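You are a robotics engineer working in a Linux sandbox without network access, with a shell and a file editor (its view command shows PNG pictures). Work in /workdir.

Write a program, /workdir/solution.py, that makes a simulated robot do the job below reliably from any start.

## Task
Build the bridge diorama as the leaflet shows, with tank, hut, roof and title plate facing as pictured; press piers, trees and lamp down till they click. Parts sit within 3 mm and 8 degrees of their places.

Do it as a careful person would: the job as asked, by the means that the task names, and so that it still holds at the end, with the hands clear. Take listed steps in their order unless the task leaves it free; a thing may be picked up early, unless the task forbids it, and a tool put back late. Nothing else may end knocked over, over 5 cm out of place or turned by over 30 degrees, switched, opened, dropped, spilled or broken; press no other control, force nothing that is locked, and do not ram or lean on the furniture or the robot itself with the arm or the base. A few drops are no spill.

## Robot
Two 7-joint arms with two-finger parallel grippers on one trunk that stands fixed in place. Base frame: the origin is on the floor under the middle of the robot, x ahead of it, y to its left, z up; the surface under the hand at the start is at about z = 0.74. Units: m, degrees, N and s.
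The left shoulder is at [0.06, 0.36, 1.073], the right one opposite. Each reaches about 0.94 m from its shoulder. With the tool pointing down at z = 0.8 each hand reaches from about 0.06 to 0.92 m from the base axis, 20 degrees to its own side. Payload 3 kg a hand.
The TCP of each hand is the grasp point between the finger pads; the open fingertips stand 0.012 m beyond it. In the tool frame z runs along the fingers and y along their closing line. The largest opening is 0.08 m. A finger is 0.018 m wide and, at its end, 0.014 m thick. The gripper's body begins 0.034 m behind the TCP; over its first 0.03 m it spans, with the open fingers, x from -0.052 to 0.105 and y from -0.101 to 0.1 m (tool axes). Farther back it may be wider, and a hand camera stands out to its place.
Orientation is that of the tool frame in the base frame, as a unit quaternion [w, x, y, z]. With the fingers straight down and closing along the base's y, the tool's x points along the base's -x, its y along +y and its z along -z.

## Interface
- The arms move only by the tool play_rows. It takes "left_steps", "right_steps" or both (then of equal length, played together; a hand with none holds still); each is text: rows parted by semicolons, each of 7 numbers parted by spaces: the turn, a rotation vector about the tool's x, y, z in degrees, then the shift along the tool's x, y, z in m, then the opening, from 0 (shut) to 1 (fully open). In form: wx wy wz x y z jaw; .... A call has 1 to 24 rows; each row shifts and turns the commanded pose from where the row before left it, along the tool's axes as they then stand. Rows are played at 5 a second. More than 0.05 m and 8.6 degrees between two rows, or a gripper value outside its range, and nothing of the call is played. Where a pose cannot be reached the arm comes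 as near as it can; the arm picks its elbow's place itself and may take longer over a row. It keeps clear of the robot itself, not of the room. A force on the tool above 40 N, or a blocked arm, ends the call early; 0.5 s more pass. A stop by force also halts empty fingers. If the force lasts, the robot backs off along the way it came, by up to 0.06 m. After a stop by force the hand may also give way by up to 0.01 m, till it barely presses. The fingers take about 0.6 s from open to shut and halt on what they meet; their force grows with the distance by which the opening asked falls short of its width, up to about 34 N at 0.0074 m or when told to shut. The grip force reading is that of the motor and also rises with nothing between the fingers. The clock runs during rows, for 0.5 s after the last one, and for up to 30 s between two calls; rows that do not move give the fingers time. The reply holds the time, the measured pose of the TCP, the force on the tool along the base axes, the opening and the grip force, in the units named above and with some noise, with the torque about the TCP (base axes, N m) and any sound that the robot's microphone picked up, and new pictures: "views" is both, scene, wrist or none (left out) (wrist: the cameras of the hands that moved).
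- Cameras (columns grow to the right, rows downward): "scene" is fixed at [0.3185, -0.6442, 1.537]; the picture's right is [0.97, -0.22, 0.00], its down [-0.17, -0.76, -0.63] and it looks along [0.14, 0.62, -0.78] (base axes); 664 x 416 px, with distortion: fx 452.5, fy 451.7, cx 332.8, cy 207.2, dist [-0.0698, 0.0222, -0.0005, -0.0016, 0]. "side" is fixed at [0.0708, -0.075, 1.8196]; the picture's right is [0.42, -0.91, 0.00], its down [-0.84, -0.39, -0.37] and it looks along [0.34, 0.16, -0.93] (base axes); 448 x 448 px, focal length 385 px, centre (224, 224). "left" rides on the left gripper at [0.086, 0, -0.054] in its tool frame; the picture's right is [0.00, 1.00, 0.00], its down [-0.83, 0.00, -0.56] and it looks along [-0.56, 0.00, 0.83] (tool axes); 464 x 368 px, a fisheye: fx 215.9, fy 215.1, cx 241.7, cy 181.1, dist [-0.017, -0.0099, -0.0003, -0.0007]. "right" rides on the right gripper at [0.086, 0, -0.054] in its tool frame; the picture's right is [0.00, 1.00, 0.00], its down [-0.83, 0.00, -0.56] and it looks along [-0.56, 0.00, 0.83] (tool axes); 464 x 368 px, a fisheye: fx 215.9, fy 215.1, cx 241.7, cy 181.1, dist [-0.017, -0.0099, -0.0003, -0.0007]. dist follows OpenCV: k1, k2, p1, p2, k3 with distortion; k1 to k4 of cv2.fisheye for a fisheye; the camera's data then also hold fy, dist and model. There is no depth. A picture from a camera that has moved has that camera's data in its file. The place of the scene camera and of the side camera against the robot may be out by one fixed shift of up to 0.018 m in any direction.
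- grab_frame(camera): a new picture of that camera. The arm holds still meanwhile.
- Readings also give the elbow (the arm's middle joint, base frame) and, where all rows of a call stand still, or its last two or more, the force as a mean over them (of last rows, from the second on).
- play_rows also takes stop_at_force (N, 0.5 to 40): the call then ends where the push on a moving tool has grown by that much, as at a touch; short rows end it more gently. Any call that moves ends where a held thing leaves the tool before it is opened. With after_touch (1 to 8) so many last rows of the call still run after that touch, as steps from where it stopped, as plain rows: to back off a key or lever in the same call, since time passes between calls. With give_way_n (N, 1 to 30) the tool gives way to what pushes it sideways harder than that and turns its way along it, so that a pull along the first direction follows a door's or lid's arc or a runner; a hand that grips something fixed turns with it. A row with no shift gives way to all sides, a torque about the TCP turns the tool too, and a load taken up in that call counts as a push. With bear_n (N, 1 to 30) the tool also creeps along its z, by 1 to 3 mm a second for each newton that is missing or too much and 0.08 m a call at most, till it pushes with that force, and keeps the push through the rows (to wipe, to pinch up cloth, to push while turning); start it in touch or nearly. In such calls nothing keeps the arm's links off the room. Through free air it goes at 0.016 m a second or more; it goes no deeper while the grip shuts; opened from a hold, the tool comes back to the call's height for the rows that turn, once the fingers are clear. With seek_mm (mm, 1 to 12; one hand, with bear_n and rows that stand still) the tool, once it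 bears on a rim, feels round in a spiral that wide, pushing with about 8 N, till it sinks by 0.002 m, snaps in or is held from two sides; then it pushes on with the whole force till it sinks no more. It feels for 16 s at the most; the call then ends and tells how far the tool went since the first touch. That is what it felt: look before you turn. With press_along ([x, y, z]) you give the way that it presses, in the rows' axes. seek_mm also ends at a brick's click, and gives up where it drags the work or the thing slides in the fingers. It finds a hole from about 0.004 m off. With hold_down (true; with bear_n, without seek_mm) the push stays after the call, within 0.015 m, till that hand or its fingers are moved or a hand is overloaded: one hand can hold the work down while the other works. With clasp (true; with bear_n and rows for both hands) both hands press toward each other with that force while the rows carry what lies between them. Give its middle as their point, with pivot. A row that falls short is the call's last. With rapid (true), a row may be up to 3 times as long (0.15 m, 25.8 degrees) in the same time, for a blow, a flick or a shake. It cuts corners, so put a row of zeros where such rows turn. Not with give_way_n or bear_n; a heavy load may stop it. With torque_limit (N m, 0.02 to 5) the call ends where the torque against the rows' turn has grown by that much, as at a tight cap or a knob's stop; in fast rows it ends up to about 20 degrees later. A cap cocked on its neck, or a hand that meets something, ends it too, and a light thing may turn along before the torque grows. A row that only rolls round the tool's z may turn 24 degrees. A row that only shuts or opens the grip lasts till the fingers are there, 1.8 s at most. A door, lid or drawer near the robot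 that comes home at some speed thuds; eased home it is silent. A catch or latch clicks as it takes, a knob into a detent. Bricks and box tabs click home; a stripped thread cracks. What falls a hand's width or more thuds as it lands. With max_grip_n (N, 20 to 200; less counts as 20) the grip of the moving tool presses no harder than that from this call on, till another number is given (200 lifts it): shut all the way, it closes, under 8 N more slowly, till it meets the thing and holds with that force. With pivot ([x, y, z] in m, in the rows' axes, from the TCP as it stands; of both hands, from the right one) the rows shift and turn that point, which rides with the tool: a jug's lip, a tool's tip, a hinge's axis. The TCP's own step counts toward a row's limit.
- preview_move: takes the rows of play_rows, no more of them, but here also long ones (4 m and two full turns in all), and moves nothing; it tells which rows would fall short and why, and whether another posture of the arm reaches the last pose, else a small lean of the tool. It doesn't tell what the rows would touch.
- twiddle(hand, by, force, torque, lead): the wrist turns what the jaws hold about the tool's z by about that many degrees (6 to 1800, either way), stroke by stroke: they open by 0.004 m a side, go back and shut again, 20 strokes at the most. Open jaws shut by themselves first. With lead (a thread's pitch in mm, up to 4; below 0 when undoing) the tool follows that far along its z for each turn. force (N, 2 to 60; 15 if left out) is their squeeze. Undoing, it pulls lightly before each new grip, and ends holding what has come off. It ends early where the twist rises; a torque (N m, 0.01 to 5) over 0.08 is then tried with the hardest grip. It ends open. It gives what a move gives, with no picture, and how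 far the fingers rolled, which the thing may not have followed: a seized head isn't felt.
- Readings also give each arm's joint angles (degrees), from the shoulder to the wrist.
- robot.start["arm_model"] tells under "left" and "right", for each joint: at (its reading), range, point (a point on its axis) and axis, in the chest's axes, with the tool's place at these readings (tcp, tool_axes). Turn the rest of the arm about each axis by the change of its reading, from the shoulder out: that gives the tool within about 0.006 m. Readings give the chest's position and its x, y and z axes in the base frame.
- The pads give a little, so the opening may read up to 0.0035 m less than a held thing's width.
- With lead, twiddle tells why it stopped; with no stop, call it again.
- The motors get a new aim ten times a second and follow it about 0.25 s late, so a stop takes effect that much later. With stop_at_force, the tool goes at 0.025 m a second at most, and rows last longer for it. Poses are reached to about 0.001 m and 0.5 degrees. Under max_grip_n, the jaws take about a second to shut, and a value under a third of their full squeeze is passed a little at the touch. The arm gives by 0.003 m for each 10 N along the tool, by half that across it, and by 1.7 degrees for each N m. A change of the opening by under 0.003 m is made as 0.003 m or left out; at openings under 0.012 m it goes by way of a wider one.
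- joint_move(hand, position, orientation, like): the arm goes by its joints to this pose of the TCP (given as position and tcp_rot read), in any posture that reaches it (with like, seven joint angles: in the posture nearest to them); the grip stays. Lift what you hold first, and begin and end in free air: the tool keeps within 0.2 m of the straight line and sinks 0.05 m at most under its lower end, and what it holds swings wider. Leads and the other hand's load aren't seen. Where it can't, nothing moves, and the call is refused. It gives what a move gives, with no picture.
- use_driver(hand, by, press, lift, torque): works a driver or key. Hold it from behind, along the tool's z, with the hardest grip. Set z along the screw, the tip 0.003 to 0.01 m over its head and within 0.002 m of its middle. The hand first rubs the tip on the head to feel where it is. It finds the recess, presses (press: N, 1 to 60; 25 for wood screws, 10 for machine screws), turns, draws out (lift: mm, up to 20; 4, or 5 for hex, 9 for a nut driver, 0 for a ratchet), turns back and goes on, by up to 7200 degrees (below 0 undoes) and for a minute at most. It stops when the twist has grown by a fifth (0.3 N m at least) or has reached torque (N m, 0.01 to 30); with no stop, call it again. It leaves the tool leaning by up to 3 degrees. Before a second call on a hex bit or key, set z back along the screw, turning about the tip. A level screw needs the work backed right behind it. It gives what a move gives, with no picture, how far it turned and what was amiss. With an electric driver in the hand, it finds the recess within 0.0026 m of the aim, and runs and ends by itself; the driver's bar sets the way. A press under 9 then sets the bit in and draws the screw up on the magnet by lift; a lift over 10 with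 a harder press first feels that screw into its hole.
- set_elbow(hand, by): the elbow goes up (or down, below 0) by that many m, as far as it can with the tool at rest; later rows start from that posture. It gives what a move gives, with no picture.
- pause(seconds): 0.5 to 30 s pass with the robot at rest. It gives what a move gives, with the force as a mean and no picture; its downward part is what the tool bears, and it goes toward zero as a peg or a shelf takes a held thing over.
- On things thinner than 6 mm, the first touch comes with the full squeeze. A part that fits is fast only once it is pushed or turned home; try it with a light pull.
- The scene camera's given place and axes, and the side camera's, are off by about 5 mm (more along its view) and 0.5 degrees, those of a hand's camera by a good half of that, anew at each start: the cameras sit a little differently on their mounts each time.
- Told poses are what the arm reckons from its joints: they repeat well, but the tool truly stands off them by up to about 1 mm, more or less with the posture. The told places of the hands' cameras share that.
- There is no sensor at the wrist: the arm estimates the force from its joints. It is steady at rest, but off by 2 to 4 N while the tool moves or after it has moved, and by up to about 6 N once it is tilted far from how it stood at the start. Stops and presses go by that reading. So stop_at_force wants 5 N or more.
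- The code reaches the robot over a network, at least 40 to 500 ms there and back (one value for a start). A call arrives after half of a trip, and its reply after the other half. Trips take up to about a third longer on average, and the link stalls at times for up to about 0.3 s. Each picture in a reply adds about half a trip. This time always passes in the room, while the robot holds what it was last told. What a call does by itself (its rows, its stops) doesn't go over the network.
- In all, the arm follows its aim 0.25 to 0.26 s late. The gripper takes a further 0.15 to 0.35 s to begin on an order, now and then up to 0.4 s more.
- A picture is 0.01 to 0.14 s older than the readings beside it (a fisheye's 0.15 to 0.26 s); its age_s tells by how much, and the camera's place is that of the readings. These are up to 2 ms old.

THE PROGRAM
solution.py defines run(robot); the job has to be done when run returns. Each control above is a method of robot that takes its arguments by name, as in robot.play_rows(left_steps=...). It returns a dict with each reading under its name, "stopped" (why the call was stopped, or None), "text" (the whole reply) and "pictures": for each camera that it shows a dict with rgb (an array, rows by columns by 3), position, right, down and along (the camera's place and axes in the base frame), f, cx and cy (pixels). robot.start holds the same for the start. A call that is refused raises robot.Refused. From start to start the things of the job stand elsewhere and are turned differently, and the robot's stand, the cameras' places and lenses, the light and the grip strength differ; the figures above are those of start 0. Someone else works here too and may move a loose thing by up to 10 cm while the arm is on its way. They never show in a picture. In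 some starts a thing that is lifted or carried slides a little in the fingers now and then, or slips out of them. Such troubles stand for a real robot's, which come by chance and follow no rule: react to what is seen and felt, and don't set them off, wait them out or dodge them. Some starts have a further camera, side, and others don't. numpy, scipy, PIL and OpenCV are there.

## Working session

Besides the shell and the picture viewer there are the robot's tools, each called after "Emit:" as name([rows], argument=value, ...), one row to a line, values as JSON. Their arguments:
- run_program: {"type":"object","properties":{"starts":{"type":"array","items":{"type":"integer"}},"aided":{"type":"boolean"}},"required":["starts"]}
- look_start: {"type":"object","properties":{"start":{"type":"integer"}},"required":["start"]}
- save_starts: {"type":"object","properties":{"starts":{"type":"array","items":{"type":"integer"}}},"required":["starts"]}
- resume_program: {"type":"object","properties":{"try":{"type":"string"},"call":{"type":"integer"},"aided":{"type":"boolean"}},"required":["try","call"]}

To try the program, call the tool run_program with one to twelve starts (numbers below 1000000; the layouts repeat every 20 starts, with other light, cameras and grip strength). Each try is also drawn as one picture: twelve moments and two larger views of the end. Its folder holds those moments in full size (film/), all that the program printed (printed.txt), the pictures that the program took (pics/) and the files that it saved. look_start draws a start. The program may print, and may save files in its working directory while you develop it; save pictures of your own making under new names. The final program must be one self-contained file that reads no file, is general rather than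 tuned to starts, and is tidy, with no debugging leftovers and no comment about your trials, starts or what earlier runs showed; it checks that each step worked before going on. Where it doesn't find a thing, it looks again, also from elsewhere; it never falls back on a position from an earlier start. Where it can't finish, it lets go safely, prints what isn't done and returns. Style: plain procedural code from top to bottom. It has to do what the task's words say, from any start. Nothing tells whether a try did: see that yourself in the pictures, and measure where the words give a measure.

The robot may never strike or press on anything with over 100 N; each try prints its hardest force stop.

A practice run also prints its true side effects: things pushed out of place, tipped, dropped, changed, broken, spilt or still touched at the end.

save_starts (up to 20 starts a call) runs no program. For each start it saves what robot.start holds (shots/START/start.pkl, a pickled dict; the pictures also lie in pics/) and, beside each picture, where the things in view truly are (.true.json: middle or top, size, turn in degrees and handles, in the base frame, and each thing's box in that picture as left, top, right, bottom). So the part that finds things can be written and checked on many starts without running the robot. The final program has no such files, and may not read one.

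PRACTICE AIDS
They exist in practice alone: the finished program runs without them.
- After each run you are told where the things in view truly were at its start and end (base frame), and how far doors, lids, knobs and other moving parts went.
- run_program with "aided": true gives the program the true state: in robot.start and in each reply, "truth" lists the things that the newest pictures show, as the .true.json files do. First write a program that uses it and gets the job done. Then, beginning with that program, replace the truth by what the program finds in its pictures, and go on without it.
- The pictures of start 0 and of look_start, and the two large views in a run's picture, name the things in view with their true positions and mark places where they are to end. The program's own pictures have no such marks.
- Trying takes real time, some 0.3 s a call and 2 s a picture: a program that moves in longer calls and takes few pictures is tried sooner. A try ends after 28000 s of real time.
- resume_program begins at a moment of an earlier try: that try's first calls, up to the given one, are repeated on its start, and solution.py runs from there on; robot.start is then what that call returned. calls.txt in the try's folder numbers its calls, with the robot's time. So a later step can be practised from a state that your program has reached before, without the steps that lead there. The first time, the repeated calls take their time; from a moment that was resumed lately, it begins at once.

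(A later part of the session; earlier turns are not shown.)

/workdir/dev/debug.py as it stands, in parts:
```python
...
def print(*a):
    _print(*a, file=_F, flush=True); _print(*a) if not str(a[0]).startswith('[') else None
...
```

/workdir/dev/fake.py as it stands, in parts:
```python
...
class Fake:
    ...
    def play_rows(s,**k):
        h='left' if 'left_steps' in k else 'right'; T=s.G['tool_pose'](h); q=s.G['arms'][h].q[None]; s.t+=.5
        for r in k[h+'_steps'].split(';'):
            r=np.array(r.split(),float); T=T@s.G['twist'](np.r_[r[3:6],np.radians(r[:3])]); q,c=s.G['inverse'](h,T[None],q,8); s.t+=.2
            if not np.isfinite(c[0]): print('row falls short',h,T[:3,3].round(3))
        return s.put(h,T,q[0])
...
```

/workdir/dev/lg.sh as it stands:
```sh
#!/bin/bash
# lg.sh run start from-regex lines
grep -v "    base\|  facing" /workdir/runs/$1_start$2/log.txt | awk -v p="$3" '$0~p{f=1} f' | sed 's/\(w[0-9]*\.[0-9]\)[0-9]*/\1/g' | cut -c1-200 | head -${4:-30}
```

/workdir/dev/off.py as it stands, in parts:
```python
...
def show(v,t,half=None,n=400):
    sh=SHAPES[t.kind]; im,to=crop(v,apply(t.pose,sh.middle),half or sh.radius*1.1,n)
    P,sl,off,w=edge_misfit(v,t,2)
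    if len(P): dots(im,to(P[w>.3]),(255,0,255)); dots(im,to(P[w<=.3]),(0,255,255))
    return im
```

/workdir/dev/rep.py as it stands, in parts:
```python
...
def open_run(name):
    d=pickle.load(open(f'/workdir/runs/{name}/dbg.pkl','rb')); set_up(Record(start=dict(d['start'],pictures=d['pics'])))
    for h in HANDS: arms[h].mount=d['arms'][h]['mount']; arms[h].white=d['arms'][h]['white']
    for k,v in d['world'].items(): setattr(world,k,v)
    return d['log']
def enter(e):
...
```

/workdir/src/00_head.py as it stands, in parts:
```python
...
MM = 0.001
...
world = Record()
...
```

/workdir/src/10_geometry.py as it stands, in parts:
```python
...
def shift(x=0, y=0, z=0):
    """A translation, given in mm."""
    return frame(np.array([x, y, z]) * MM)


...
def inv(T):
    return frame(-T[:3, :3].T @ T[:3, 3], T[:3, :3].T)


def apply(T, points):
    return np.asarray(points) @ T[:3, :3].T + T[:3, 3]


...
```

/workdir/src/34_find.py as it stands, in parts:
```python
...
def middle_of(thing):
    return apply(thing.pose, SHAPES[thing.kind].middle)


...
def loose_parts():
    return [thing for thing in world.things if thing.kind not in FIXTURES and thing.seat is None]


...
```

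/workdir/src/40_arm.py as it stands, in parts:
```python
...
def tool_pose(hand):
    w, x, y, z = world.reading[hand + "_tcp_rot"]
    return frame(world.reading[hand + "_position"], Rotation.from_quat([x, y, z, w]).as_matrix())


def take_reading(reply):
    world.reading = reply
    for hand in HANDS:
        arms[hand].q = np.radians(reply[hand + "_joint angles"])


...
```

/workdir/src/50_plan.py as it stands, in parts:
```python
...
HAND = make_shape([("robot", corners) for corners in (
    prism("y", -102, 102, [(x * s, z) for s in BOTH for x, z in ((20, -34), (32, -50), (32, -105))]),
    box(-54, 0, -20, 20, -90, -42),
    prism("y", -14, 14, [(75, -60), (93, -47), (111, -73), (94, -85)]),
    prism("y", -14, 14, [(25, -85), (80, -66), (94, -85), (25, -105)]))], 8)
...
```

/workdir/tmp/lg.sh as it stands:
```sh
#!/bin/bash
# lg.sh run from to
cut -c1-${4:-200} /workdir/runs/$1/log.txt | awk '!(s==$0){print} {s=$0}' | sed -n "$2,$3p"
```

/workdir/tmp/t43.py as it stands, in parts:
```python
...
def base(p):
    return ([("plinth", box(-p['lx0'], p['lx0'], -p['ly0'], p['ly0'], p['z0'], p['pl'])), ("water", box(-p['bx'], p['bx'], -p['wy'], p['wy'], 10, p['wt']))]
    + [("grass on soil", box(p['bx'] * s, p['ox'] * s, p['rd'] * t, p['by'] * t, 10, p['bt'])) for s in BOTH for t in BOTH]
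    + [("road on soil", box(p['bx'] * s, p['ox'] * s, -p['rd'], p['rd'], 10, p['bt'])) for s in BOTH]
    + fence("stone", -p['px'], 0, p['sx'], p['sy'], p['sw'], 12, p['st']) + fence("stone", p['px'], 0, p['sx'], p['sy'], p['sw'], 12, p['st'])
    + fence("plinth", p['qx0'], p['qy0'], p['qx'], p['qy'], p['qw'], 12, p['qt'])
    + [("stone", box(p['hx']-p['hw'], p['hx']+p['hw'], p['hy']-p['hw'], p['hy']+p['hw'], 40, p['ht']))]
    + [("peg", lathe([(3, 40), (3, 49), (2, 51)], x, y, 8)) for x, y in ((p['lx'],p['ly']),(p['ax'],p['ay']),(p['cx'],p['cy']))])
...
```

Emit:
run_program(starts=[67,71,72,73,74,75,76,77,78,79], aided=true)

```text
start 67: the program ran to its end; ended at 1033 s after 548 calls; force stops 0; side effects: none; picture: runs/029_start67/film.png
truly, at the start (base frame, m): diorama base middle [0.466, 0.116, 0.765], turned -90.0 degrees; bridge truss middle [0.487, 0.458, 0.757], turned -99.0 degrees; bridge truss middle [0.573, 0.393, 0.757], turned -82.0 degrees; bridge deck middle [0.347, 0.503, 0.745], turned -23.0 degrees; guard hut middle [0.365, -0.133, 0.757], turned 16.0 degrees; hut roof middle [0.38, -0.249, 0.751], turned 103.0 degrees; title plate middle [0.371, -0.19, 0.749], turned 5.0 degrees; forest green model middle [0.537, -0.359, 0.757], turned -148.0 degrees; bridge pier middle [0.373, 0.378, 0.75], turned 179.0 degrees; model tree middle [0.612, -0.064, 0.753], turned -73.0 degrees; bridge pier middle [0.309, 0.121, 0.75], turned 111.0 degrees; model tree middle [0.583, -0.222, 0.753], turned 68.0 degrees; model street lamp middle [0.365, -0.324, 0.748], turned -26.0 degrees; diorama leaflet middle [0.774, 0.068, 0.873], turned -91.0 degrees; blue retail carton middle [0.856, -0.303, 0.815], turned -92.0 degrees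; blue retail carton middle [0.856, -0.3, 0.765], turned -88.0 degrees
truly, at the end (base frame, m): diorama base middle [0.466, 0.115, 0.765], turned -90.0 degrees; bridge truss middle [0.43, 0.115, 0.791], turned 90.0 degrees; bridge truss middle [0.502, 0.115, 0.791], turned -90.0 degrees; bridge deck middle [0.466, 0.115, 0.78], turned -90.0 degrees; guard hut middle [0.523, -0.005, 0.799], turned -90.0 degrees; hut roof middle [0.523, -0.005, 0.82], turned -90.0 degrees; title plate middle [0.394, 0.115, 0.763], turned -90.0 degrees; forest green model middle [0.466, 0.108, 0.798], turned -90.0 degrees; bridge pier middle [0.466, 0.075, 0.767], turned -90.0 degrees; model tree middle [0.41, 0.224, 0.822], turned 11.0 degrees; bridge pier middle [0.466, 0.155, 0.767], turned -90.0 degrees; model tree middle [0.524, 0.237, 0.822], turned 75.0 degrees; model street lamp middle [0.42, 0.014, 0.816], turned -179.0 degrees
truly, parts that move: green gift box lid flap turns from 90 (shut) to 0 (open) degrees: 0 at the start, 0 to 0 on the way, 0 at the end; green gift box lid turns from 90 (shut) to 0 (open) degrees: 0 at the start, 0 to 0 on the way, 0 at the end; green gift box left lid wing turns from 90 (shut) to 0 (open) degrees: 0 at the start, 0 to 0 on the way, 0 at the end
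Setback: the deck has slipped out of the fingers.
The diorama is built.

start 71: the program ran to its end; ended at 1236 s after 641 calls; force stops 0; side effects: none; picture: runs/029_start71/film.png
truly, at the start (base frame, m): diorama base middle [0.45, 0.228, 0.765], turned 109.0 degrees; bridge truss middle [0.483, 0.539, 0.757], turned -111.0 degrees; bridge truss middle [0.548, 0.517, 0.757], turned -95.0 degrees; bridge deck middle [0.396, 0.51, 0.745], turned -93.0 degrees; guard hut middle [0.255, 0.134, 0.757], turned 17.0 degrees; hut roof middle [0.49, -0.163, 0.751], turned -32.0 degrees; title plate middle [0.261, 0.046, 0.749], turned 26.0 degrees; forest green model middle [0.286, -0.143, 0.757], turned -31.0 degrees; bridge pier middle [0.253, 0.395, 0.75], turned 29.0 degrees; model tree middle [0.58, -0.266, 0.753], turned -90.0 degrees; bridge pier middle [0.322, 0.553, 0.75], turned -162.0 degrees; model tree middle [0.524, -0.258, 0.753], turned -97.0 degrees; model street lamp middle [0.35, -0.271, 0.748], turned -149.0 degrees; diorama leaflet middle [0.719, 0.244, 0.873], turned -88.0 degrees; blue retail carton middle [0.806, -0.203, 0.815], turned -92.0 degrees; blue retail carton middle [0.806, -0.2, 0.765], turned -88.0 degrees
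truly, at the end (base frame, m): diorama base middle [0.449, 0.227, 0.765], turned 109.0 degrees; bridge truss middle [0.484, 0.239, 0.791], turned -71.0 degrees; bridge truss middle [0.415, 0.216, 0.791], turned 109.0 degrees; bridge deck middle [0.45, 0.227, 0.78], turned 109.0 degrees; guard hut middle [0.357, 0.323, 0.799], turned 109.0 degrees; hut roof middle [0.357, 0.323, 0.82], turned 109.0 degrees; title plate middle [0.518, 0.25, 0.763], turned 109.0 degrees; forest green model middle [0.447, 0.234, 0.798], turned 109.0 degrees; bridge pier middle [0.462, 0.19, 0.767], turned -71.0 degrees; model tree middle [0.434, 0.093, 0.822], turned 19.0 degrees; bridge pier middle [0.437, 0.265, 0.767], turned -71.0 degrees; model tree middle [0.537, 0.143, 0.822], turned 47.0 degrees; model street lamp middle [0.46, 0.339, 0.816], turned -30.0 degrees
truly, parts that move: green gift box lid flap turns from 90 (shut) to 0 (open) degrees: 0 at the start, 0 to 0 on the way, 0 at the end; green gift box lid turns from 90 (shut) to 0 (open) degrees: 0 at the start, 0 to 0 on the way, 0 at the end; green gift box right lid wing turns from 90 (shut) to 0 (open) degrees: 0 at the start, 0 to 0 on the way, 0 at the end; green gift box left lid wing turns from 90 (shut) to 0 (open) degrees: 0 at the start, 0 to 0 on the way, 0 at the end
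The diorama is built.

start 72: the program ran to its end; ended at 1032 s after 556 calls; force stops 0; side effects: none; picture: runs/029_start72/film.png
truly, at the start (base frame, m): diorama base middle [0.502, 0.133, 0.765], turned 91.0 degrees; bridge truss middle [0.686, 0.384, 0.757], turned -105.0 degrees; bridge truss middle [0.586, 0.468, 0.757], turned -80.0 degrees; bridge deck middle [0.428, 0.441, 0.745], turned 98.0 degrees; guard hut middle [0.582, -0.23, 0.757], turned 126.0 degrees; hut roof middle [0.4, -0.325, 0.751], turned 103.0 degrees; title plate middle [0.39, -0.246, 0.749], turned -160.0 degrees; forest green model middle [0.788, -0.304, 0.757], turned -116.0 degrees; bridge pier middle [0.351, 0.162, 0.75], turned 16.0 degrees; model tree middle [0.656, -0.374, 0.753], turned -58.0 degrees; bridge pier middle [0.346, 0.276, 0.75], turned -25.0 degrees; model tree middle [0.537, -0.113, 0.753], turned -44.0 degrees; model street lamp middle [0.581, -0.354, 0.748], turned 119.0 degrees; diorama leaflet middle [0.798, 0.034, 0.873], turned -104.0 degrees; yellow flock jar middle [0.886, 0.42, 0.776], turned -74.0 degrees
truly, at the end (base frame, m): diorama base middle [0.502, 0.133, 0.765], turned 91.0 degrees; bridge truss middle [0.466, 0.133, 0.791], turned -89.0 degrees; bridge truss middle [0.538, 0.134, 0.791], turned 91.0 degrees; bridge deck middle [0.502, 0.133, 0.78], turned 91.0 degrees; guard hut middle [0.442, 0.252, 0.799], turned 92.0 degrees; hut roof middle [0.442, 0.252, 0.82], turned 92.0 degrees; title plate middle [0.574, 0.135, 0.763], turned 92.0 degrees; forest green model middle [0.502, 0.141, 0.798], turned 92.0 degrees; bridge pier middle [0.503, 0.093, 0.767], turned 92.0 degrees; model tree middle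 [0.447, 0.01, 0.822], turned -28.0 degrees; bridge pier middle [0.501, 0.173, 0.767], turned 91.0 degrees; model tree middle [0.561, 0.027, 0.822], turned 19.0 degrees; model street lamp middle [0.545, 0.237, 0.816], turned 92.0 degrees
truly, parts that move: green gift box lid flap turns from 90 (shut) to 0 (open) degrees: 0 at the start, 0 to 0 on the way, 0 at the end; green gift box lid turns from 90 (shut) to 0 (open) degrees: 0 at the start, 0 to 0 on the way, 0 at the end; green gift box right lid wing turns from 90 (shut) to 0 (open) degrees: 0 at the start, 0 to 0 on the way, 0 at the end; green gift box left lid wing turns from 90 (shut) to 0 (open) degrees: 0 at the start, 0 to 0 on the way, 0 at the end
The diorama is built.

start 73: the program ran to its end; ended at 1151 s after 615 calls; force stops 0; side effects: none; picture: runs/029_start73/film.png
truly, at the start (base frame, m): diorama base middle [0.448, 0.222, 0.765], turned -107.0 degrees; bridge truss middle [0.48, 0.522, 0.757], turned -93.0 degrees; bridge truss middle [0.526, 0.503, 0.757], turned -104.0 degrees; bridge deck middle [0.407, 0.523, 0.745], turned -94.0 degrees; guard hut middle [0.238, 0.186, 0.757], turned -180.0 degrees; hut roof middle [0.36, -0.072, 0.751], turned -41.0 degrees; title plate middle [0.393, -0.168, 0.749], turned 167.0 degrees; forest green model middle [0.446, -0.313, 0.757], turned 145.0 degrees; bridge pier middle [0.257, 0.348, 0.75], turned -43.0 degrees; model tree middle [0.242, -0.117, 0.753], turned -116.0 degrees; bridge pier middle [0.305, 0.465, 0.75], turned -23.0 degrees; model tree middle [0.657, -0.12, 0.753], turned -159.0 degrees; model street lamp middle [0.488, -0.048, 0.748], turned -100.0 degrees; diorama leaflet middle [0.72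, 0.247, 0.873], turned -89.0 degrees; blue retail carton middle [0.806, -0.203, 0.815], turned -92.0 degrees; blue retail carton middle [0.806, -0.2, 0.765], turned -88.0 degrees
truly, at the end (base frame, m): diorama base middle [0.448, 0.222, 0.765], turned -107.0 degrees; bridge truss middle [0.413, 0.232, 0.791], turned 74.0 degrees; bridge truss middle [0.483, 0.212, 0.791], turned 73.0 degrees; bridge deck middle [0.447, 0.222, 0.78], turned -107.0 degrees; guard hut middle [0.468, 0.091, 0.799], turned -107.0 degrees; hut roof middle [0.468, 0.09, 0.82], turned 73.0 degrees; title plate middle [0.378, 0.242, 0.763], turned -107.0 degrees; forest green model middle [0.446, 0.215, 0.798], turned -107.0 degrees; bridge pier middle [0.459, 0.26, 0.767], turned 73.0 degrees; model tree middle [0.425, 0.342, 0.822], turned -146.0 degrees; bridge pier middle [0.436, 0.184, 0.767], turned -106.0 degrees; model tree middle [0.386, 0.058, 0.754], turned -107.0 degrees; model street lamp middle [0.374, 0.137, 0.816], turned -18.0 degrees
truly, parts that move: green gift box lid flap turns from 90 (shut) to 0 (open) degrees: 0 at the start, 0 to 0 on the way, 0 at the end; green gift box lid turns from 90 (shut) to 0 (open) degrees: 0 at the start, 0 to 0 on the way, 0 at the end; green gift box right lid wing turns from 90 (shut) to 0 (open) degrees: 0 at the start, 0 to 0 on the way, 0 at the end
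Setback: the tree has slipped out of the fingers.
Setback: the tree has slipped out of the fingers.
Setback: no hand can bring the tree to its place.
Setback: no hand can bring the tree to its place.
Setback: no hand can bring the tree to its place.
Setback: no hand can bring the tree to its place.
Setback: no hand can bring the tree to its place.
Setback: no hand can bring the tree to its place.
Setback: no hand can bring the tree to its place.
Setback: no hand can bring the tree to its place.
Not done: tree

start 74: the program ran to its end; ended at 1003 s after 527 calls; force stops 0; side effects: none; picture: runs/029_start74/film.png
truly, at the start (base frame, m): diorama base middle [0.486, 0.006, 0.765], turned -89.0 degrees; bridge truss middle [0.53, 0.339, 0.757], turned -101.0 degrees; bridge truss middle [0.606, 0.328, 0.757], turned -80.0 degrees; bridge deck middle [0.445, 0.322, 0.745], turned -77.0 degrees; guard hut middle [0.321, 0.023, 0.757], turned -179.0 degrees; hut roof middle [0.484, -0.233, 0.751], turned 125.0 degrees; title plate middle [0.329, -0.196, 0.749], turned 120.0 degrees; forest green model middle [0.363, -0.468, 0.757], turned -22.0 degrees; bridge pier middle [0.343, 0.421, 0.75], turned 144.0 degrees; model tree middle [0.633, -0.425, 0.753], turned -91.0 degrees; bridge pier middle [0.323, 0.207, 0.75], turned -80.0 degrees; model tree middle [0.32, -0.299, 0.753], turned 4.0 degrees; model street lamp middle [0.489, -0.319, 0.748], turned 121.0 degrees; diorama leaflet middle [0.781, 0.046, 0.873], turned -80.0 degrees; blue retail carton middle [0.856, -0.403, 0.815], turned -92.0 degrees; blue retail carton middle [0.856, -0.4, 0.765], turned -88.0 degrees
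truly, at the end (base frame, m): diorama base middle [0.487, 0.005, 0.765], turned -89.0 degrees; bridge truss middle [0.523, 0.006, 0.791], turned 91.0 degrees; bridge truss middle [0.451, 0.004, 0.791], turned 91.0 degrees; bridge deck middle [0.487, 0.005, 0.78], turned -89.0 degrees; guard hut middle [0.546, -0.114, 0.799], turned -89.0 degrees; hut roof middle [0.546, -0.114, 0.82], turned 91.0 degrees; title plate middle [0.415, 0.004, 0.763], turned -88.0 degrees; forest green model middle [0.487, -0.002, 0.798], turned -89.0 degrees; bridge pier middle [0.488, -0.035, 0.767], turned 91.0 degrees; model tree middle [0.541, 0.129, 0.822], turned 152.0 degrees; bridge pier middle [0.486, 0.045, 0.767], turned 91.0 degrees; model tree middle [0.428, 0.112, 0.822], turned 104.0 degrees; model street lamp middle [0.443, -0.098, 0.816], turned 92.0 degrees
truly, parts that move: green gift box lid flap turns from 90 (shut) to 0 (open) degrees: 0 at the start, 0 to 0 on the way, 0 at the end; green gift box lid turns from 90 (shut) to 0 (open) degrees: 0 at the start, 0 to 0 on the way, 0 at the end; green gift box right lid wing turns from 90 (shut) to 0 (open) degrees: 0 at the start, 0 to 0 on the way, 0 at the end
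The diorama is built.

start 75: the program ran to its end; ended at 792 s after 498 calls; force stops 0; side effects: none; picture: runs/029_start75/film.png
truly, at the start (base frame, m): diorama base middle [0.466, 0.08, 0.765], turned -97.0 degrees; bridge truss middle [0.644, 0.365, 0.757], turned -82.0 degrees; bridge truss middle [0.731, 0.393, 0.757], turned -96.0 degrees; bridge deck middle [0.553, 0.374, 0.745], turned -71.0 degrees; guard hut middle [0.834, -0.387, 0.757], turned 179.0 degrees; hut roof middle [0.634, -0.037, 0.751], turned -170.0 degrees; title plate middle [0.524, -0.133, 0.749], turned 13.0 degrees; forest green model middle [0.486, -0.281, 0.757], turned -113.0 degrees; bridge pier middle [0.433, 0.379, 0.75], turned 83.0 degrees; model tree middle [0.664, -0.254, 0.753], turned 54.0 degrees; bridge pier middle [0.661, 0.229, 0.75], turned 94.0 degrees; model tree middle [0.625, -0.122, 0.753], turned 91.0 degrees; model street lamp middle [0.756, -0.372, 0.748], turned -86.0 degrees; diorama leaflet middle [0.868, 0.022, 0.873], turned -101.0 degrees; blue retail carton middle [0.956, -0.353, 0.815], turned -92.0 degrees
truly, at the end (base frame, m): diorama base middle [0.466, 0.08, 0.765], turned -97.0 degrees; bridge truss middle [0.501, 0.075, 0.791], turned -97.0 degrees; bridge truss middle [0.43, 0.085, 0.791], turned -97.0 degrees; bridge deck middle [0.466, 0.08, 0.78], turned -97.0 degrees; guard hut middle [0.507, -0.046, 0.799], turned -98.0 degrees; hut roof middle [0.507, -0.046, 0.82], turned -98.0 degrees; title plate middle [0.395, 0.089, 0.763], turned -97.0 degrees; forest green model middle [0.466, 0.073, 0.798], turned -97.0 degrees; bridge pier middle [0.461, 0.041, 0.767], turned 83.0 degrees; model tree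 middle [0.539, 0.194, 0.822], turned 23.0 degrees; bridge pier middle [0.471, 0.12, 0.767], turned -97.0 degrees; model tree middle [0.424, 0.194, 0.822], turned 22.0 degrees; model street lamp middle [0.407, -0.015, 0.816], turned -22.0 degrees
truly, parts that move: green gift box lid flap turns from 90 (shut) to 0 (open) degrees: 0 at the start, 0 to 0 on the way, 0 at the end
The diorama is built.

start 76: the program ran to its end; ended at 802 s after 514 calls; force stops 1, the hardest at 40 N; side effects: none; picture: runs/029_start76/film.png
truly, at the start (base frame, m): diorama base middle [0.411, 0.1, 0.765], turned -90.0 degrees; bridge truss middle [0.583, 0.314, 0.757], turned -84.0 degrees; bridge truss middle [0.508, 0.445, 0.757], turned -110.0 degrees; bridge deck middle [0.384, 0.406, 0.745], turned 100.0 degrees; guard hut middle [0.573, -0.407, 0.757], turned -47.0 degrees; hut roof middle [0.504, -0.261, 0.751], turned -114.0 degrees; title plate middle [0.235, -0.261, 0.749], turned 114.0 degrees; forest green model middle [0.252, 0.05, 0.757], turned 81.0 degrees; bridge pier middle [0.258, 0.267, 0.75], turned 64.0 degrees; model tree middle [0.552, 0.051, 0.753], turned -128.0 degrees; bridge pier middle [0.277, 0.397, 0.75], turned -130.0 degrees; model tree middle [0.395, -0.312, 0.753], turned 146.0 degrees; model street lamp middle [0.47, -0.191, 0.748], turned -31.0 degrees; blue retail carton middle [0.806, -0.303, 0.815], turned -92.0 degrees; blue retail carton middle [0.806, -0.3, 0.765], turned -88.0 degrees; diorama leaflet middle [0.724, 0.098, 0.873], turned -90.0 degrees
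truly, at the end (base frame, m): diorama base middle [0.411, 0.1, 0.765], turned -90.0 degrees; bridge truss middle [0.446, 0.099, 0.791], turned 90.0 degrees; bridge truss middle [0.375, 0.1, 0.791], turned 90.0 degrees; bridge deck middle [0.411, 0.1, 0.78], turned 90.0 degrees; guard hut middle [0.468, -0.02, 0.799], turned -90.0 degrees; hut roof middle [0.468, -0.02, 0.82], turned -90.0 degrees; title plate middle [0.339, 0.1, 0.763], turned -90.0 degrees; forest green model middle [0.411, 0.092, 0.798], turned -90.0 degrees; bridge pier middle [0.411, 0.14, 0.767], turned 90.0 degrees; model tree middle [0.355, 0.208, 0.822], turned -106.0 degrees; bridge pier middle [0.411, 0.06, 0.767], turned -90.0 degrees; model tree middle [0.469, 0.222, 0.822], turned -1.0 degrees; model street lamp middle [0.365, -0.002, 0.816], turned 57.0 degrees
truly, parts that move: green gift box lid flap turns from 90 (shut) to 0 (open) degrees: 0 at the start, 0 to 0 on the way, 0 at the end
The diorama is built.

start 77: the program ran to its end; ended at 885 s after 551 calls; force stops 1, the hardest at 40 N; side effects: none; picture: runs/029_start77/film.png
truly, at the start (base frame, m): diorama base middle [0.446, 0.19, 0.765], turned -85.0 degrees; bridge truss middle [0.546, 0.532, 0.757], turned -96.0 degrees; bridge truss middle [0.613, 0.451, 0.757], turned -89.0 degrees; bridge deck middle [0.471, 0.509, 0.745], turned 76.0 degrees; guard hut middle [0.396, -0.071, 0.757], turned -101.0 degrees; hut roof middle [0.29, -0.033, 0.751], turned -28.0 degrees; title plate middle [0.476, -0.276, 0.749], turned -109.0 degrees; forest green model middle [0.673, -0.213, 0.757], turned 2.0 degrees; bridge pier middle [0.357, 0.482, 0.75], turned -31.0 degrees; model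 tree middle [0.627, 0.034, 0.753], turned -79.0 degrees; bridge pier middle [0.286, 0.273, 0.75], turned -19.0 degrees; model tree middle [0.503, -0.118, 0.753], turned 140.0 degrees; model street lamp middle [0.291, 0.128, 0.748], turned -158.0 degrees; diorama leaflet middle [0.783, 0.22, 0.873], turned -85.0 degrees
truly, at the end (base frame, m): diorama base middle [0.446, 0.19, 0.765], turned -85.0 degrees; bridge truss middle [0.41, 0.187, 0.791], turned 95.0 degrees; bridge truss middle [0.482, 0.193, 0.791], turned 95.0 degrees; bridge deck middle [0.447, 0.19, 0.78], turned -85.0 degrees; guard hut middle [0.514, 0.076, 0.799], turned -84.0 degrees; hut roof middle [0.515, 0.076, 0.82], turned -84.0 degrees; title plate middle [0.375, 0.184, 0.763], turned -85.0 degrees; forest green model middle [0.447, 0.183, 0.798], turned -85.0 degrees; bridge pier middle [0.45, 0.15, 0.767], turned -85.0 degrees; model tree middle [0.38, 0.292, 0.822], turned 18.0 degrees; bridge pier middle [0.442, 0.23, 0.767], turned 96.0 degrees; model tree middle [0.492, 0.317, 0.822], turned 51.0 degrees; model street lamp middle [0.41, 0.084, 0.816], turned 65.0 degrees
truly, parts that move: green gift box lid flap turns from 90 (shut) to 0 (open) degrees: 0 at the start, 0 to 0 on the way, 0 at the end; green gift box lid turns from 90 (shut) to 0 (open) degrees: 0 at the start, 0 to 0 on the way, 0 at the end; green gift box left lid wing turns from 90 (shut) to 0 (open) degrees: 0 at the start, 0 to 0 on the way, 0 at the end; green gift box right lid wing turns from 90 (shut) to 0 (open) degrees: 0 at the start, 0 to 0 on the way, 0 at the end
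Setback: the roof has slipped out of the fingers.
The diorama is built.

start 78: the program ran to its end; ended at 889 s after 487 calls; force stops 0; side effects: none; picture: runs/029_start78/film.png
truly, at the start (base frame, m): diorama base middle [0.563, 0.103, 0.765], turned -86.0 degrees; bridge truss middle [0.584, 0.382, 0.757], turned -97.0 degrees; bridge truss middle [0.629, 0.409, 0.757], turned -91.0 degrees; bridge deck middle [0.401, 0.461, 0.745], turned -154.0 degrees; guard hut middle [0.474, -0.134, 0.757], turned -11.0 degrees; hut roof middle [0.406, 0.022, 0.751], turned -70.0 degrees; title plate middle [0.324, -0.312, 0.749], turned 92.0 degrees; forest green model middle [0.431, -0.235, 0.757], turned 180.0 degrees; bridge pier middle [0.38, 0.308, 0.75], turned -114.0 degrees; model tree middle [0.393, -0.146, 0.753], turned -95.0 degrees; bridge pier middle [0.37, 0.144, 0.75], turned -46.0 degrees; model tree middle [0.525, -0.335, 0.753], turned -95.0 degrees; model street lamp middle [0.606, -0.175, 0.748], turned -67.0 degrees; diorama leaflet middle [0.795, 0.143, 0.873], turned -91.0 degrees; yellow flock jar middle [0.886, 0.42, 0.776], turned -74.0 degrees
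truly, at the end (base frame, m): diorama base middle [0.563, 0.102, 0.765], turned -86.0 degrees; bridge truss middle [0.599, 0.105, 0.791], turned 94.0 degrees; bridge truss middle [0.527, 0.1, 0.791], turned 94.0 degrees; bridge deck middle [0.564, 0.102, 0.78], turned -86.0 degrees; guard hut middle [0.628, -0.014, 0.799], turned -87.0 degrees; hut roof middle [0.628, -0.014, 0.82], turned 93.0 degrees; title plate middle [0.491, 0.098, 0.763], turned -86.0 degrees; forest green model middle [0.565, 0.095, 0.798], turned -86.0 degrees; bridge pier middle [0.566, 0.062, 0.767], turned 94.0 degrees; model tree middle [0.5, 0.207, 0.822], turned 123.0 degrees; bridge pier middle [0.561, 0.142, 0.767], turned -86.0 degrees; model tree middle [0.613, 0.228, 0.822], turned 64.0 degrees; model street lamp middle [0.524, -0.002, 0.816], turned 93.0 degrees
truly, parts that move: green gift box lid flap turns from 90 (shut) to 0 (open) degrees: 0 at the start, 0 to 0 on the way, 0 at the end; green gift box left lid wing turns from 90 (shut) to 0 (open) degrees: 0 at the start, 0 to 0 on the way, 0 at the end
The diorama is built.

start 79: the program ran to its end; ended at 879 s after 526 calls; force stops 0; side effects: none; picture: runs/029_start79/film.png
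truly, at the start (base frame, m): diorama base middle [0.645, 0.088, 0.765], turned -91.0 degrees; bridge truss middle [0.69, 0.395, 0.757], turned -94.0 degrees; bridge truss middle [0.743, 0.412, 0.757], turned -100.0 degrees; bridge deck middle [0.556, 0.341, 0.745], turned 165.0 degrees; guard hut middle [0.505, 0.048, 0.757], turned 22.0 degrees; hut roof middle [0.863, -0.35, 0.751], turned 178.0 degrees; title plate middle [0.447, 0.129, 0.749], turned 53.0 degrees; forest green model middle [0.507, -0.368, 0.757], turned -146.0 degrees; bridge pier middle [0.553, 0.511, 0.75], turned -145.0 degrees; model tree middle [0.447, -0.086, 0.753], turned -116.0 degrees; bridge pier middle [0.462, 0.224, 0.75], turned -136.0 degrees; model tree middle [0.683, -0.151, 0.753], turned -132.0 degrees; model street lamp middle [0.649, -0.393, 0.748], turned 29.0 degrees
truly, at the end (base frame, m): diorama base middle [0.645, 0.087, 0.765], turned -91.0 degrees; bridge truss middle [0.681, 0.087, 0.791], turned 89.0 degrees; bridge truss middle [0.609, 0.088, 0.791], turned -91.0 degrees; bridge deck middle [0.645, 0.087, 0.78], turned 89.0 degrees; guard hut middle [0.701, -0.033, 0.799], turned -91.0 degrees; hut roof middle [0.701, -0.034, 0.82], turned -91.0 degrees; title plate middle [0.573, 0.088, 0.763], turned -90.0 degrees; forest green model middle [0.645, 0.08, 0.798], turned -90.0 degrees; bridge pier middle [0.644, 0.047, 0.767], turned -91.0 degrees; model tree middle [0.59, 0.196, 0.822], turned 59.0 degrees; bridge pier middle [0.645, 0.127, 0.767], turned 89.0 degrees; model tree middle [0.704, 0.208, 0.822], turned 71.0 degrees; model street lamp middle [0.598, -0.014, 0.816], turned 57.0 degrees
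truly, parts that move: green gift box lid flap turns from 90 (shut) to 0 (open) degrees: 0 at the start, 0 to 0 on the way, 0 at the end; green gift box left lid wing turns from 90 (shut) to 0 (open) degrees: 0 at the start, 0 to 0 on the way, 0 at the end; green gift box lid turns from 90 (shut) to 0 (open) degrees: 0 at the start, 0 to 0 on the way, 0 at the end; green gift box right lid wing turns from 90 (shut) to 0 (open) degrees: 0 at the start, 0 to 0 on the way, 0 at the end
The diorama is built.
```

```bash
cd /workdir && grep -B9 -A3 "40 N\|force above\|above 40" runs/029_start76/log.txt runs/029_start77/log.txt | grep -v "    base" | cut -d/ -f2- | sed 's/log.txt//' | cut -c1-230; grep -h "stopped" runs/029_start7[67]/log.txt | cut -c1-200;  dev/lg.sh 029 73 "tree has slipped" 14
```

```text
029_start76/-[69 88s p20]   calibrated True est-true [-0.  -0.6  0.5] yaw -0.1 tilt 0.0/0
029_start76/-[69 88s p20] survey cpu 63 ['base', 'leaflet', 'deck', 'tank', 'roof', 'truss', 'truss', 'plate', 'tree', 'tree', 'pier', 'pier', 'hut', 'lamp'] {'left': array([ 4.3, -0.6, -0.1]), 'right': array([ 2.1,  1.6, -2.2])}
029_start76/-[69 88s p20] PLAN pier cpu 4.0: lay r 0.5 w26.000000000605404 tilt0 at [263.8 278.5] gcost 1.0 > r 0.7 w26.000000000605404 tilt0 at [ 335.7 -148.5]
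029_start76/-[74 127s p21]   spot pier True cpu 1.4 est-true [-0.4 -0.3 -0. ]  tilt 90.0/90
029_start76/-[74 127s p21]   facing True est-true [-0.4 -0.4 -0. ]  tilt 90.0/90
029_start76/-[77 133s p21]     shut right gap 26.1
029_start76/-[78 134s p21]   pick True gap 26.1
029_start76/-[82 140s p22]   load gap 26.1 slid [ 0.2 -0.2 -0. ] est-true [ 0.  -1.2 -0. ]  tilt 89.8/89
029_start76/:[85 143s p22]    play_rows stopped: stopped in row 4 (right hand): the force on the tool passed its limit at 40 N (the readings are from after the stop); the commanded pose is now the measured one heard: None
029_start76/-[87 146s p22] PLAN pier cpu 3.0: lay r 0.3 w15 tilt30 at [ 335.7 -148.5] gcost 0.0 > r 1.3 w15 tilt60 at [ 347. -155.]
029_start76/-[91 153s p23]   spot pier True cpu 1.8 est-true [-0.5  0.1  0. ]  tilt 90.0/90
029_start76/-[94 159s p23]     shut right gap 14.8
--
029_start77/-[69 91s p20]   calibrated True est-true [0.2 0.5 0.5] yaw 0.4 tilt 0.0/0
029_start77/-[69 91s p20] survey cpu 67 ['base', 'leaflet', 'deck', 'tank', 'roof', 'truss', 'truss', 'plate', 'tree', 'tree', 'pier', 'pier', 'hut', 'lamp'] {'left': array([1.6, 1.7, 1.7]), 'right': array([ 1.8,  0.2, -3.1])}
029_start77/-[69 91s p20] PLAN pier cpu 4.1: lay r 1.9 w26.000000000080767 tilt22 at [298.7 269.1] gcost 0.9 > r 0.2 w26.000000000080767 tilt22 at [ 300.5 -173.7]
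029_start77/-[75 132s p21]   spot pier True cpu 1.7 est-true [ 1.1  0.  -0. ]  tilt 90.0/90
029_start77/-[75 132s p21]   facing True est-true [ 1.1  0.  -0. ]  tilt 90.0/90
029_start77/-[78 138s p21]     shut right gap 20.0
029_start77/-[79 140s p21]   pick True gap 20.0
029_start77/-[85 148s p22]   load gap 20.0 slid [ 0.9 -2.7 -0.1] est-true [-0.3  0.5  0.3]  tilt 90.0/90
029_start77/:[89 152s p22]    play_rows stopped: stopped in row 1 (right hand): the force on the tool passed its limit at 40 N (the readings are from after the stop); the commanded pose is now the measured one heard: None
029_start77/-[90 155s p22] PLAN pier cpu 2.6: lay r 0.8 w15 tilt30 at [ 300.5 -173.7] gcost 0.0 > r 0.5 w15 tilt60 at [ 307. -185.]
029_start77/-[95 165s p23]   spot pier True cpu 2.0 est-true [-0.8 -0.3  0. ]  tilt 90.0/90
029_start77/-[98 171s p23]     shut right gap 14.8
[85 143s p22]    play_rows stopped: stopped in row 4 (right hand): the force on the tool passed its limit at 40 N (the readings are from after the stop); the commanded pose is now the measured one hea
[89 152s p22]    play_rows stopped: stopped in row 1 (right hand): the force on the tool passed its limit at 40 N (the readings are from after the stop); the commanded pose is now the measured one hea
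[336 534s p61]    joint_move stopped: stopped (left hand): the held thing left the tool; the commanded pose is now the measured one heard: None
Setback: the tree has slipped out of the fingers.
[500 890s p86]   examined tree True cpu 4 at [464.4 -79.8] est-true [-0.2 -0.1 -0.5]  tilt 90.0/90
[500 890s p86] PLAN tree cpu 5.3: lay r 0.2 w27.0 tilt42 at [446.5 -76.6] gcost 0.4 > r 0.2 w27.0 tilt48 at [464.2 -80. ]
[504 904s p87]   spot tree True cpu 0.1 est-true [-0.1 -0.1 -0.5]  tilt 90.0/90
[507 909s p87]     shut right gap 26.2
[508 911s p87]   pick True gap 26.2
[509 911s p87]    joint_move stopped: stopped (right hand): the held thing left the tool; the commanded pose is now the measured one heard: None
Setback: the tree has slipped out of the fingers.
[524 933s p91]   examined tree True cpu 5 at [477.6 -86.6] est-true [-0.5 -0.1 -0.5]  tilt 90.0/90
[524 933s p91] PLAN tree cpu 9.8: None
Setback: no hand can bring the tree to its place.
[537 965s p95]   examined tree True cpu 4 at [385.5  57.9] est-true [-0.7  0.  -0.5]  tilt 90.0/90
[537 965s p95] PLAN tree cpu 8.5: None
Setback: no hand can bring the tree to its place.
```

```bash
cd /workdir && cat > tmp/t106.py <<'EOF'
exec(open('/workdir/dev/rep.py').read())
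L=open_run('029_start73'); e=L[-1]; vs=[enter(x) for x in L[-4:]]; take_reading(e['reading'])
t=[p for p in loose_parts() if p.kind=='tree'][0]; t.lost=False
print(apply(inv(world.base.pose),middle_of(t))/MM,(inv(world.base.pose)@t.pose)[:3,2])
cv2.imwrite('tmp/a.png',np.hstack([show(v,t,0.09,320) for v in vs]))
EOF
export OMP_NUM_THREADS=1 OPENBLAS_NUM_THREADS=1; python3 tmp/t106.py
```

```text
[175.22 -12.65  13.52] [0. 1. 0.]
```

View /workdir/tmp/a.png

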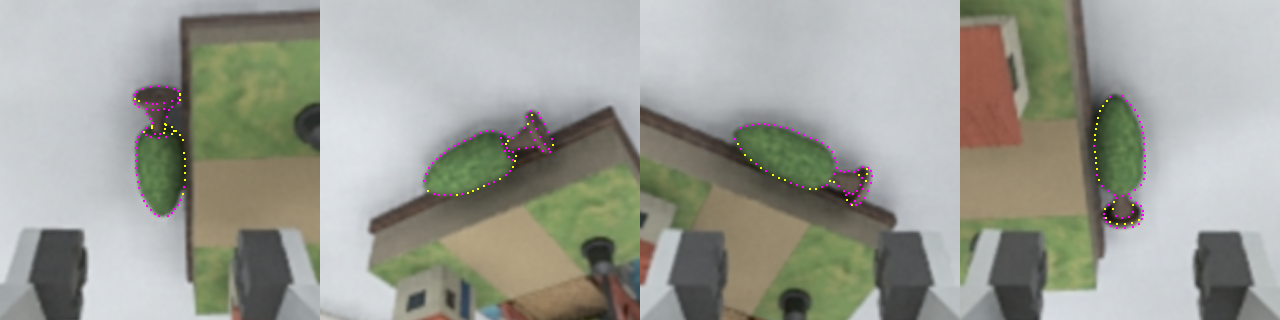

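```bash
cd /workdir && sed -n 82,88p runs/029_start76/calls.txt; cat > solution.py <<'EOF'
import numpy as np
def run(robot):
    r = robot.start
    def show(r): print(r['right_position'], r['right_contact_force'], r['right_finger_gap'], r['right_joint angles'], r.get('stopped'), [(t['centre'], t['tilt']) for t in (r.get('truth') if isinstance(r.get('truth'), list) else (r.get('truth') or {}).get('things', [])) if 'pier' in t['name'] and t['centre'][1] < 0])
    show(r); print(r['right_tcp_rot'])
    for i in range(7):
        r = robot.play_rows(right_steps=f"0 0 0 0 0 {0.003 if i == 0 else 0.0006} 0;0 0 0 0 0 0 0;0 0 0 0 0 0 0"); show(r)
        if r['stopped']: break
EOF
```

```text
82 139.8 s grab_frame
83 141.0 s play_rows
84 142.6 s play_rows
85 143.8 s play_rows
86 144.9 s play_rows
87 146.5 s play_rows
88 151.3 s joint_move
```

Emit:
resume_program(try="029_start76", call=84, aided=true)

```text
start 76: the program ran to its end; ended at 151 s after 7 calls; force stops 0; side effects: dio pier0 is still touched; picture: runs/030_start76/film.png
truly, at the start (base frame, m): diorama base middle [0.411, 0.1, 0.765], turned -90.0 degrees; bridge truss middle [0.583, 0.314, 0.757], turned -84.0 degrees; bridge truss middle [0.508, 0.445, 0.757], turned -110.0 degrees; bridge deck middle [0.384, 0.406, 0.745], turned 100.0 degrees; guard hut middle [0.573, -0.407, 0.757], turned -47.0 degrees; hut roof middle [0.504, -0.261, 0.751], turned -114.0 degrees; title plate middle [0.235, -0.261, 0.749], turned 114.0 degrees; forest green model middle [0.252, 0.05, 0.757], turned 81.0 degrees; bridge pier middle [0.258, 0.267, 0.75], turned 64.0 degrees; model tree middle [0.552, 0.051, 0.753], turned -128.0 degrees; bridge pier middle [0.277, 0.397, 0.75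], turned -130.0 degrees; model tree middle [0.395, -0.312, 0.753], turned 146.0 degrees; model street lamp middle [0.47, -0.191, 0.748], turned -31.0 degrees; blue retail carton middle [0.806, -0.303, 0.815], turned -92.0 degrees; blue retail carton middle [0.806, -0.3, 0.765], turned -88.0 degrees; diorama leaflet middle [0.724, 0.098, 0.873], turned -90.0 degrees
truly, at the end (base frame, m): diorama base middle [0.411, 0.1, 0.765], turned -90.0 degrees; bridge truss middle [0.583, 0.314, 0.757], turned -84.0 degrees; bridge truss middle [0.508, 0.445, 0.757], turned -110.0 degrees; bridge deck middle [0.384, 0.406, 0.745], turned 100.0 degrees; guard hut middle [0.573, -0.407, 0.757], turned -47.0 degrees; hut roof middle [0.504, -0.261, 0.751], turned -114.0 degrees; title plate middle [0.235, -0.261, 0.749], turned 114.0 degrees; forest green model middle [0.252, 0.05, 0.757], turned 81.0 degrees; bridge pier middle [0.347, -0.154, 0.75], turned 148.0 degrees; model tree middle [0.552, 0.051, 0.753], turned -128.0 degrees; bridge pier middle [0.277, 0.397, 0.75], turned -130.0 degrees; model tree middle [0.395, -0.312, 0.753], turned 146.0 degrees; model street lamp middle [0.47, -0.191, 0.748], turned -31.0 degrees; diorama leaflet middle [0.724, 0.098, 0.873], turned -90.0 degrees
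[0.3643, -0.1239, 0.7567] [-1.0, 1.0, 0.5] 0.0261 [25.3, 20.9, 6.6, 154.4, -26.2, 5.5, -182.6] None [([0.347, -0.154, 0.753], 89)]
[0.001, 0.866, 0.501, 0.0]
[0.3646, -0.1239, 0.7541] [-0.8, 1.0, 0.2] 0.0261 [25.9, 21.4, 5.9, 154.1, -26.7, 5.1, -182.1] None [([0.347, -0.154, 0.75], 89)]
[0.3647, -0.1239, 0.7542] [-0.9, 1.1, 0.2] 0.0261 [25.9, 21.4, 5.9, 154.1, -26.7, 5.1, -182.1] None [([0.347, -0.154, 0.75], 89)]
[0.3646, -0.1238, 0.7538] [-0.9, 0.7, 2.8] 0.0261 [25.8, 21.5, 6.0, 154.1, -26.7, 5.1, -182.2] None [([0.347, -0.154, 0.75], 89)]
[0.3646, -0.1238, 0.7539] [-0.9, 0.4, 3.6] 0.0261 [25.7, 21.5, 6.0, 154.1, -26.6, 5.1, -182.2] None [([0.347, -0.154, 0.75], 89)]
[0.3647, -0.1237, 0.7538] [-1.5, -0.1, 6.6] 0.0261 [25.6, 21.5, 6.1, 154.1, -26.6, 5.1, -182.3] None [([0.347, -0.154, 0.75], 89)]
[0.3647, -0.1236, 0.7538] [-1.3, 0.2, 9.6] 0.0261 [25.6, 21.5, 6.1, 154.1, -26.7, 5.0, -182.2] None [([0.347, -0.154, 0.75], 89)]
[0.3647, -0.1231, 0.7538] [-0.5, 0.2, 9.3] 0.0261 [25.0, 21.6, 6.6, 154.1, -26.5, 5.0, -182.5] None [([0.347, -0.154, 0.75], 90)]
```

```bash
cd /workdir && cat > tmp/t107.py <<'EOF'
exec(open('/workdir/dev/rep.py').read())
for run in sorted(glob.glob('runs/027_*')+glob.glob('runs/028_*')+glob.glob('runs/029_*')):
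    L=open_run(run[5:]); best=[(9,''),(9,'')]
    for e in L:
        world.reading=e['reading']; T=tool_pose(e['hand'])
        if 'pick' in e['stack'][-3:]: P=np.r_[apply(T,HAND.vertices),apply(T@shift(z=70),HAND.vertices)]
        else: P=apply(T,HAND.vertices)
        d=(np.array([world.back,world.left])-P[:,:2]).min(0)
        best=[min(b,(round(float(x),3),e['stack'][-3])) for b,x in zip(best,d)]
    if min(best)[0]<0.04: print(run[5:],round(world.back,3),round(world.left,3),best)
EOF
export OMP_NUM_THREADS=1 OPENBLAS_NUM_THREADS=1; python3 tmp/t107.py
```

```text
027_start53 0.885 0.83 [(0.116, 'survey'), (0.021, 'lay')]
027_start54 0.935 0.64 [(0.166, 'survey'), (0.039, 'advance')]
027_start57 0.935 0.835 [(0.166, 'survey'), (0.026, 'lay')]
028_start66 0.88 0.79 [(0.111, 'survey'), (0.011, 'lay')]
028_start70 0.88 0.685 [(0.111, 'survey'), (0.017, 'look_round')]
029_start73 0.885 0.84 [(0.116, 'survey'), (0.016, 'lay')]
029_start74 0.93 0.635 [(0.161, 'survey'), (0.022, 'lay')]
029_start77 0.93 0.83 [(0.161, 'advance'), (0.022, 'lay')]
029_start79 1.075 0.735 [(0.181, 'advance'), (0.032, 'lay')]
```

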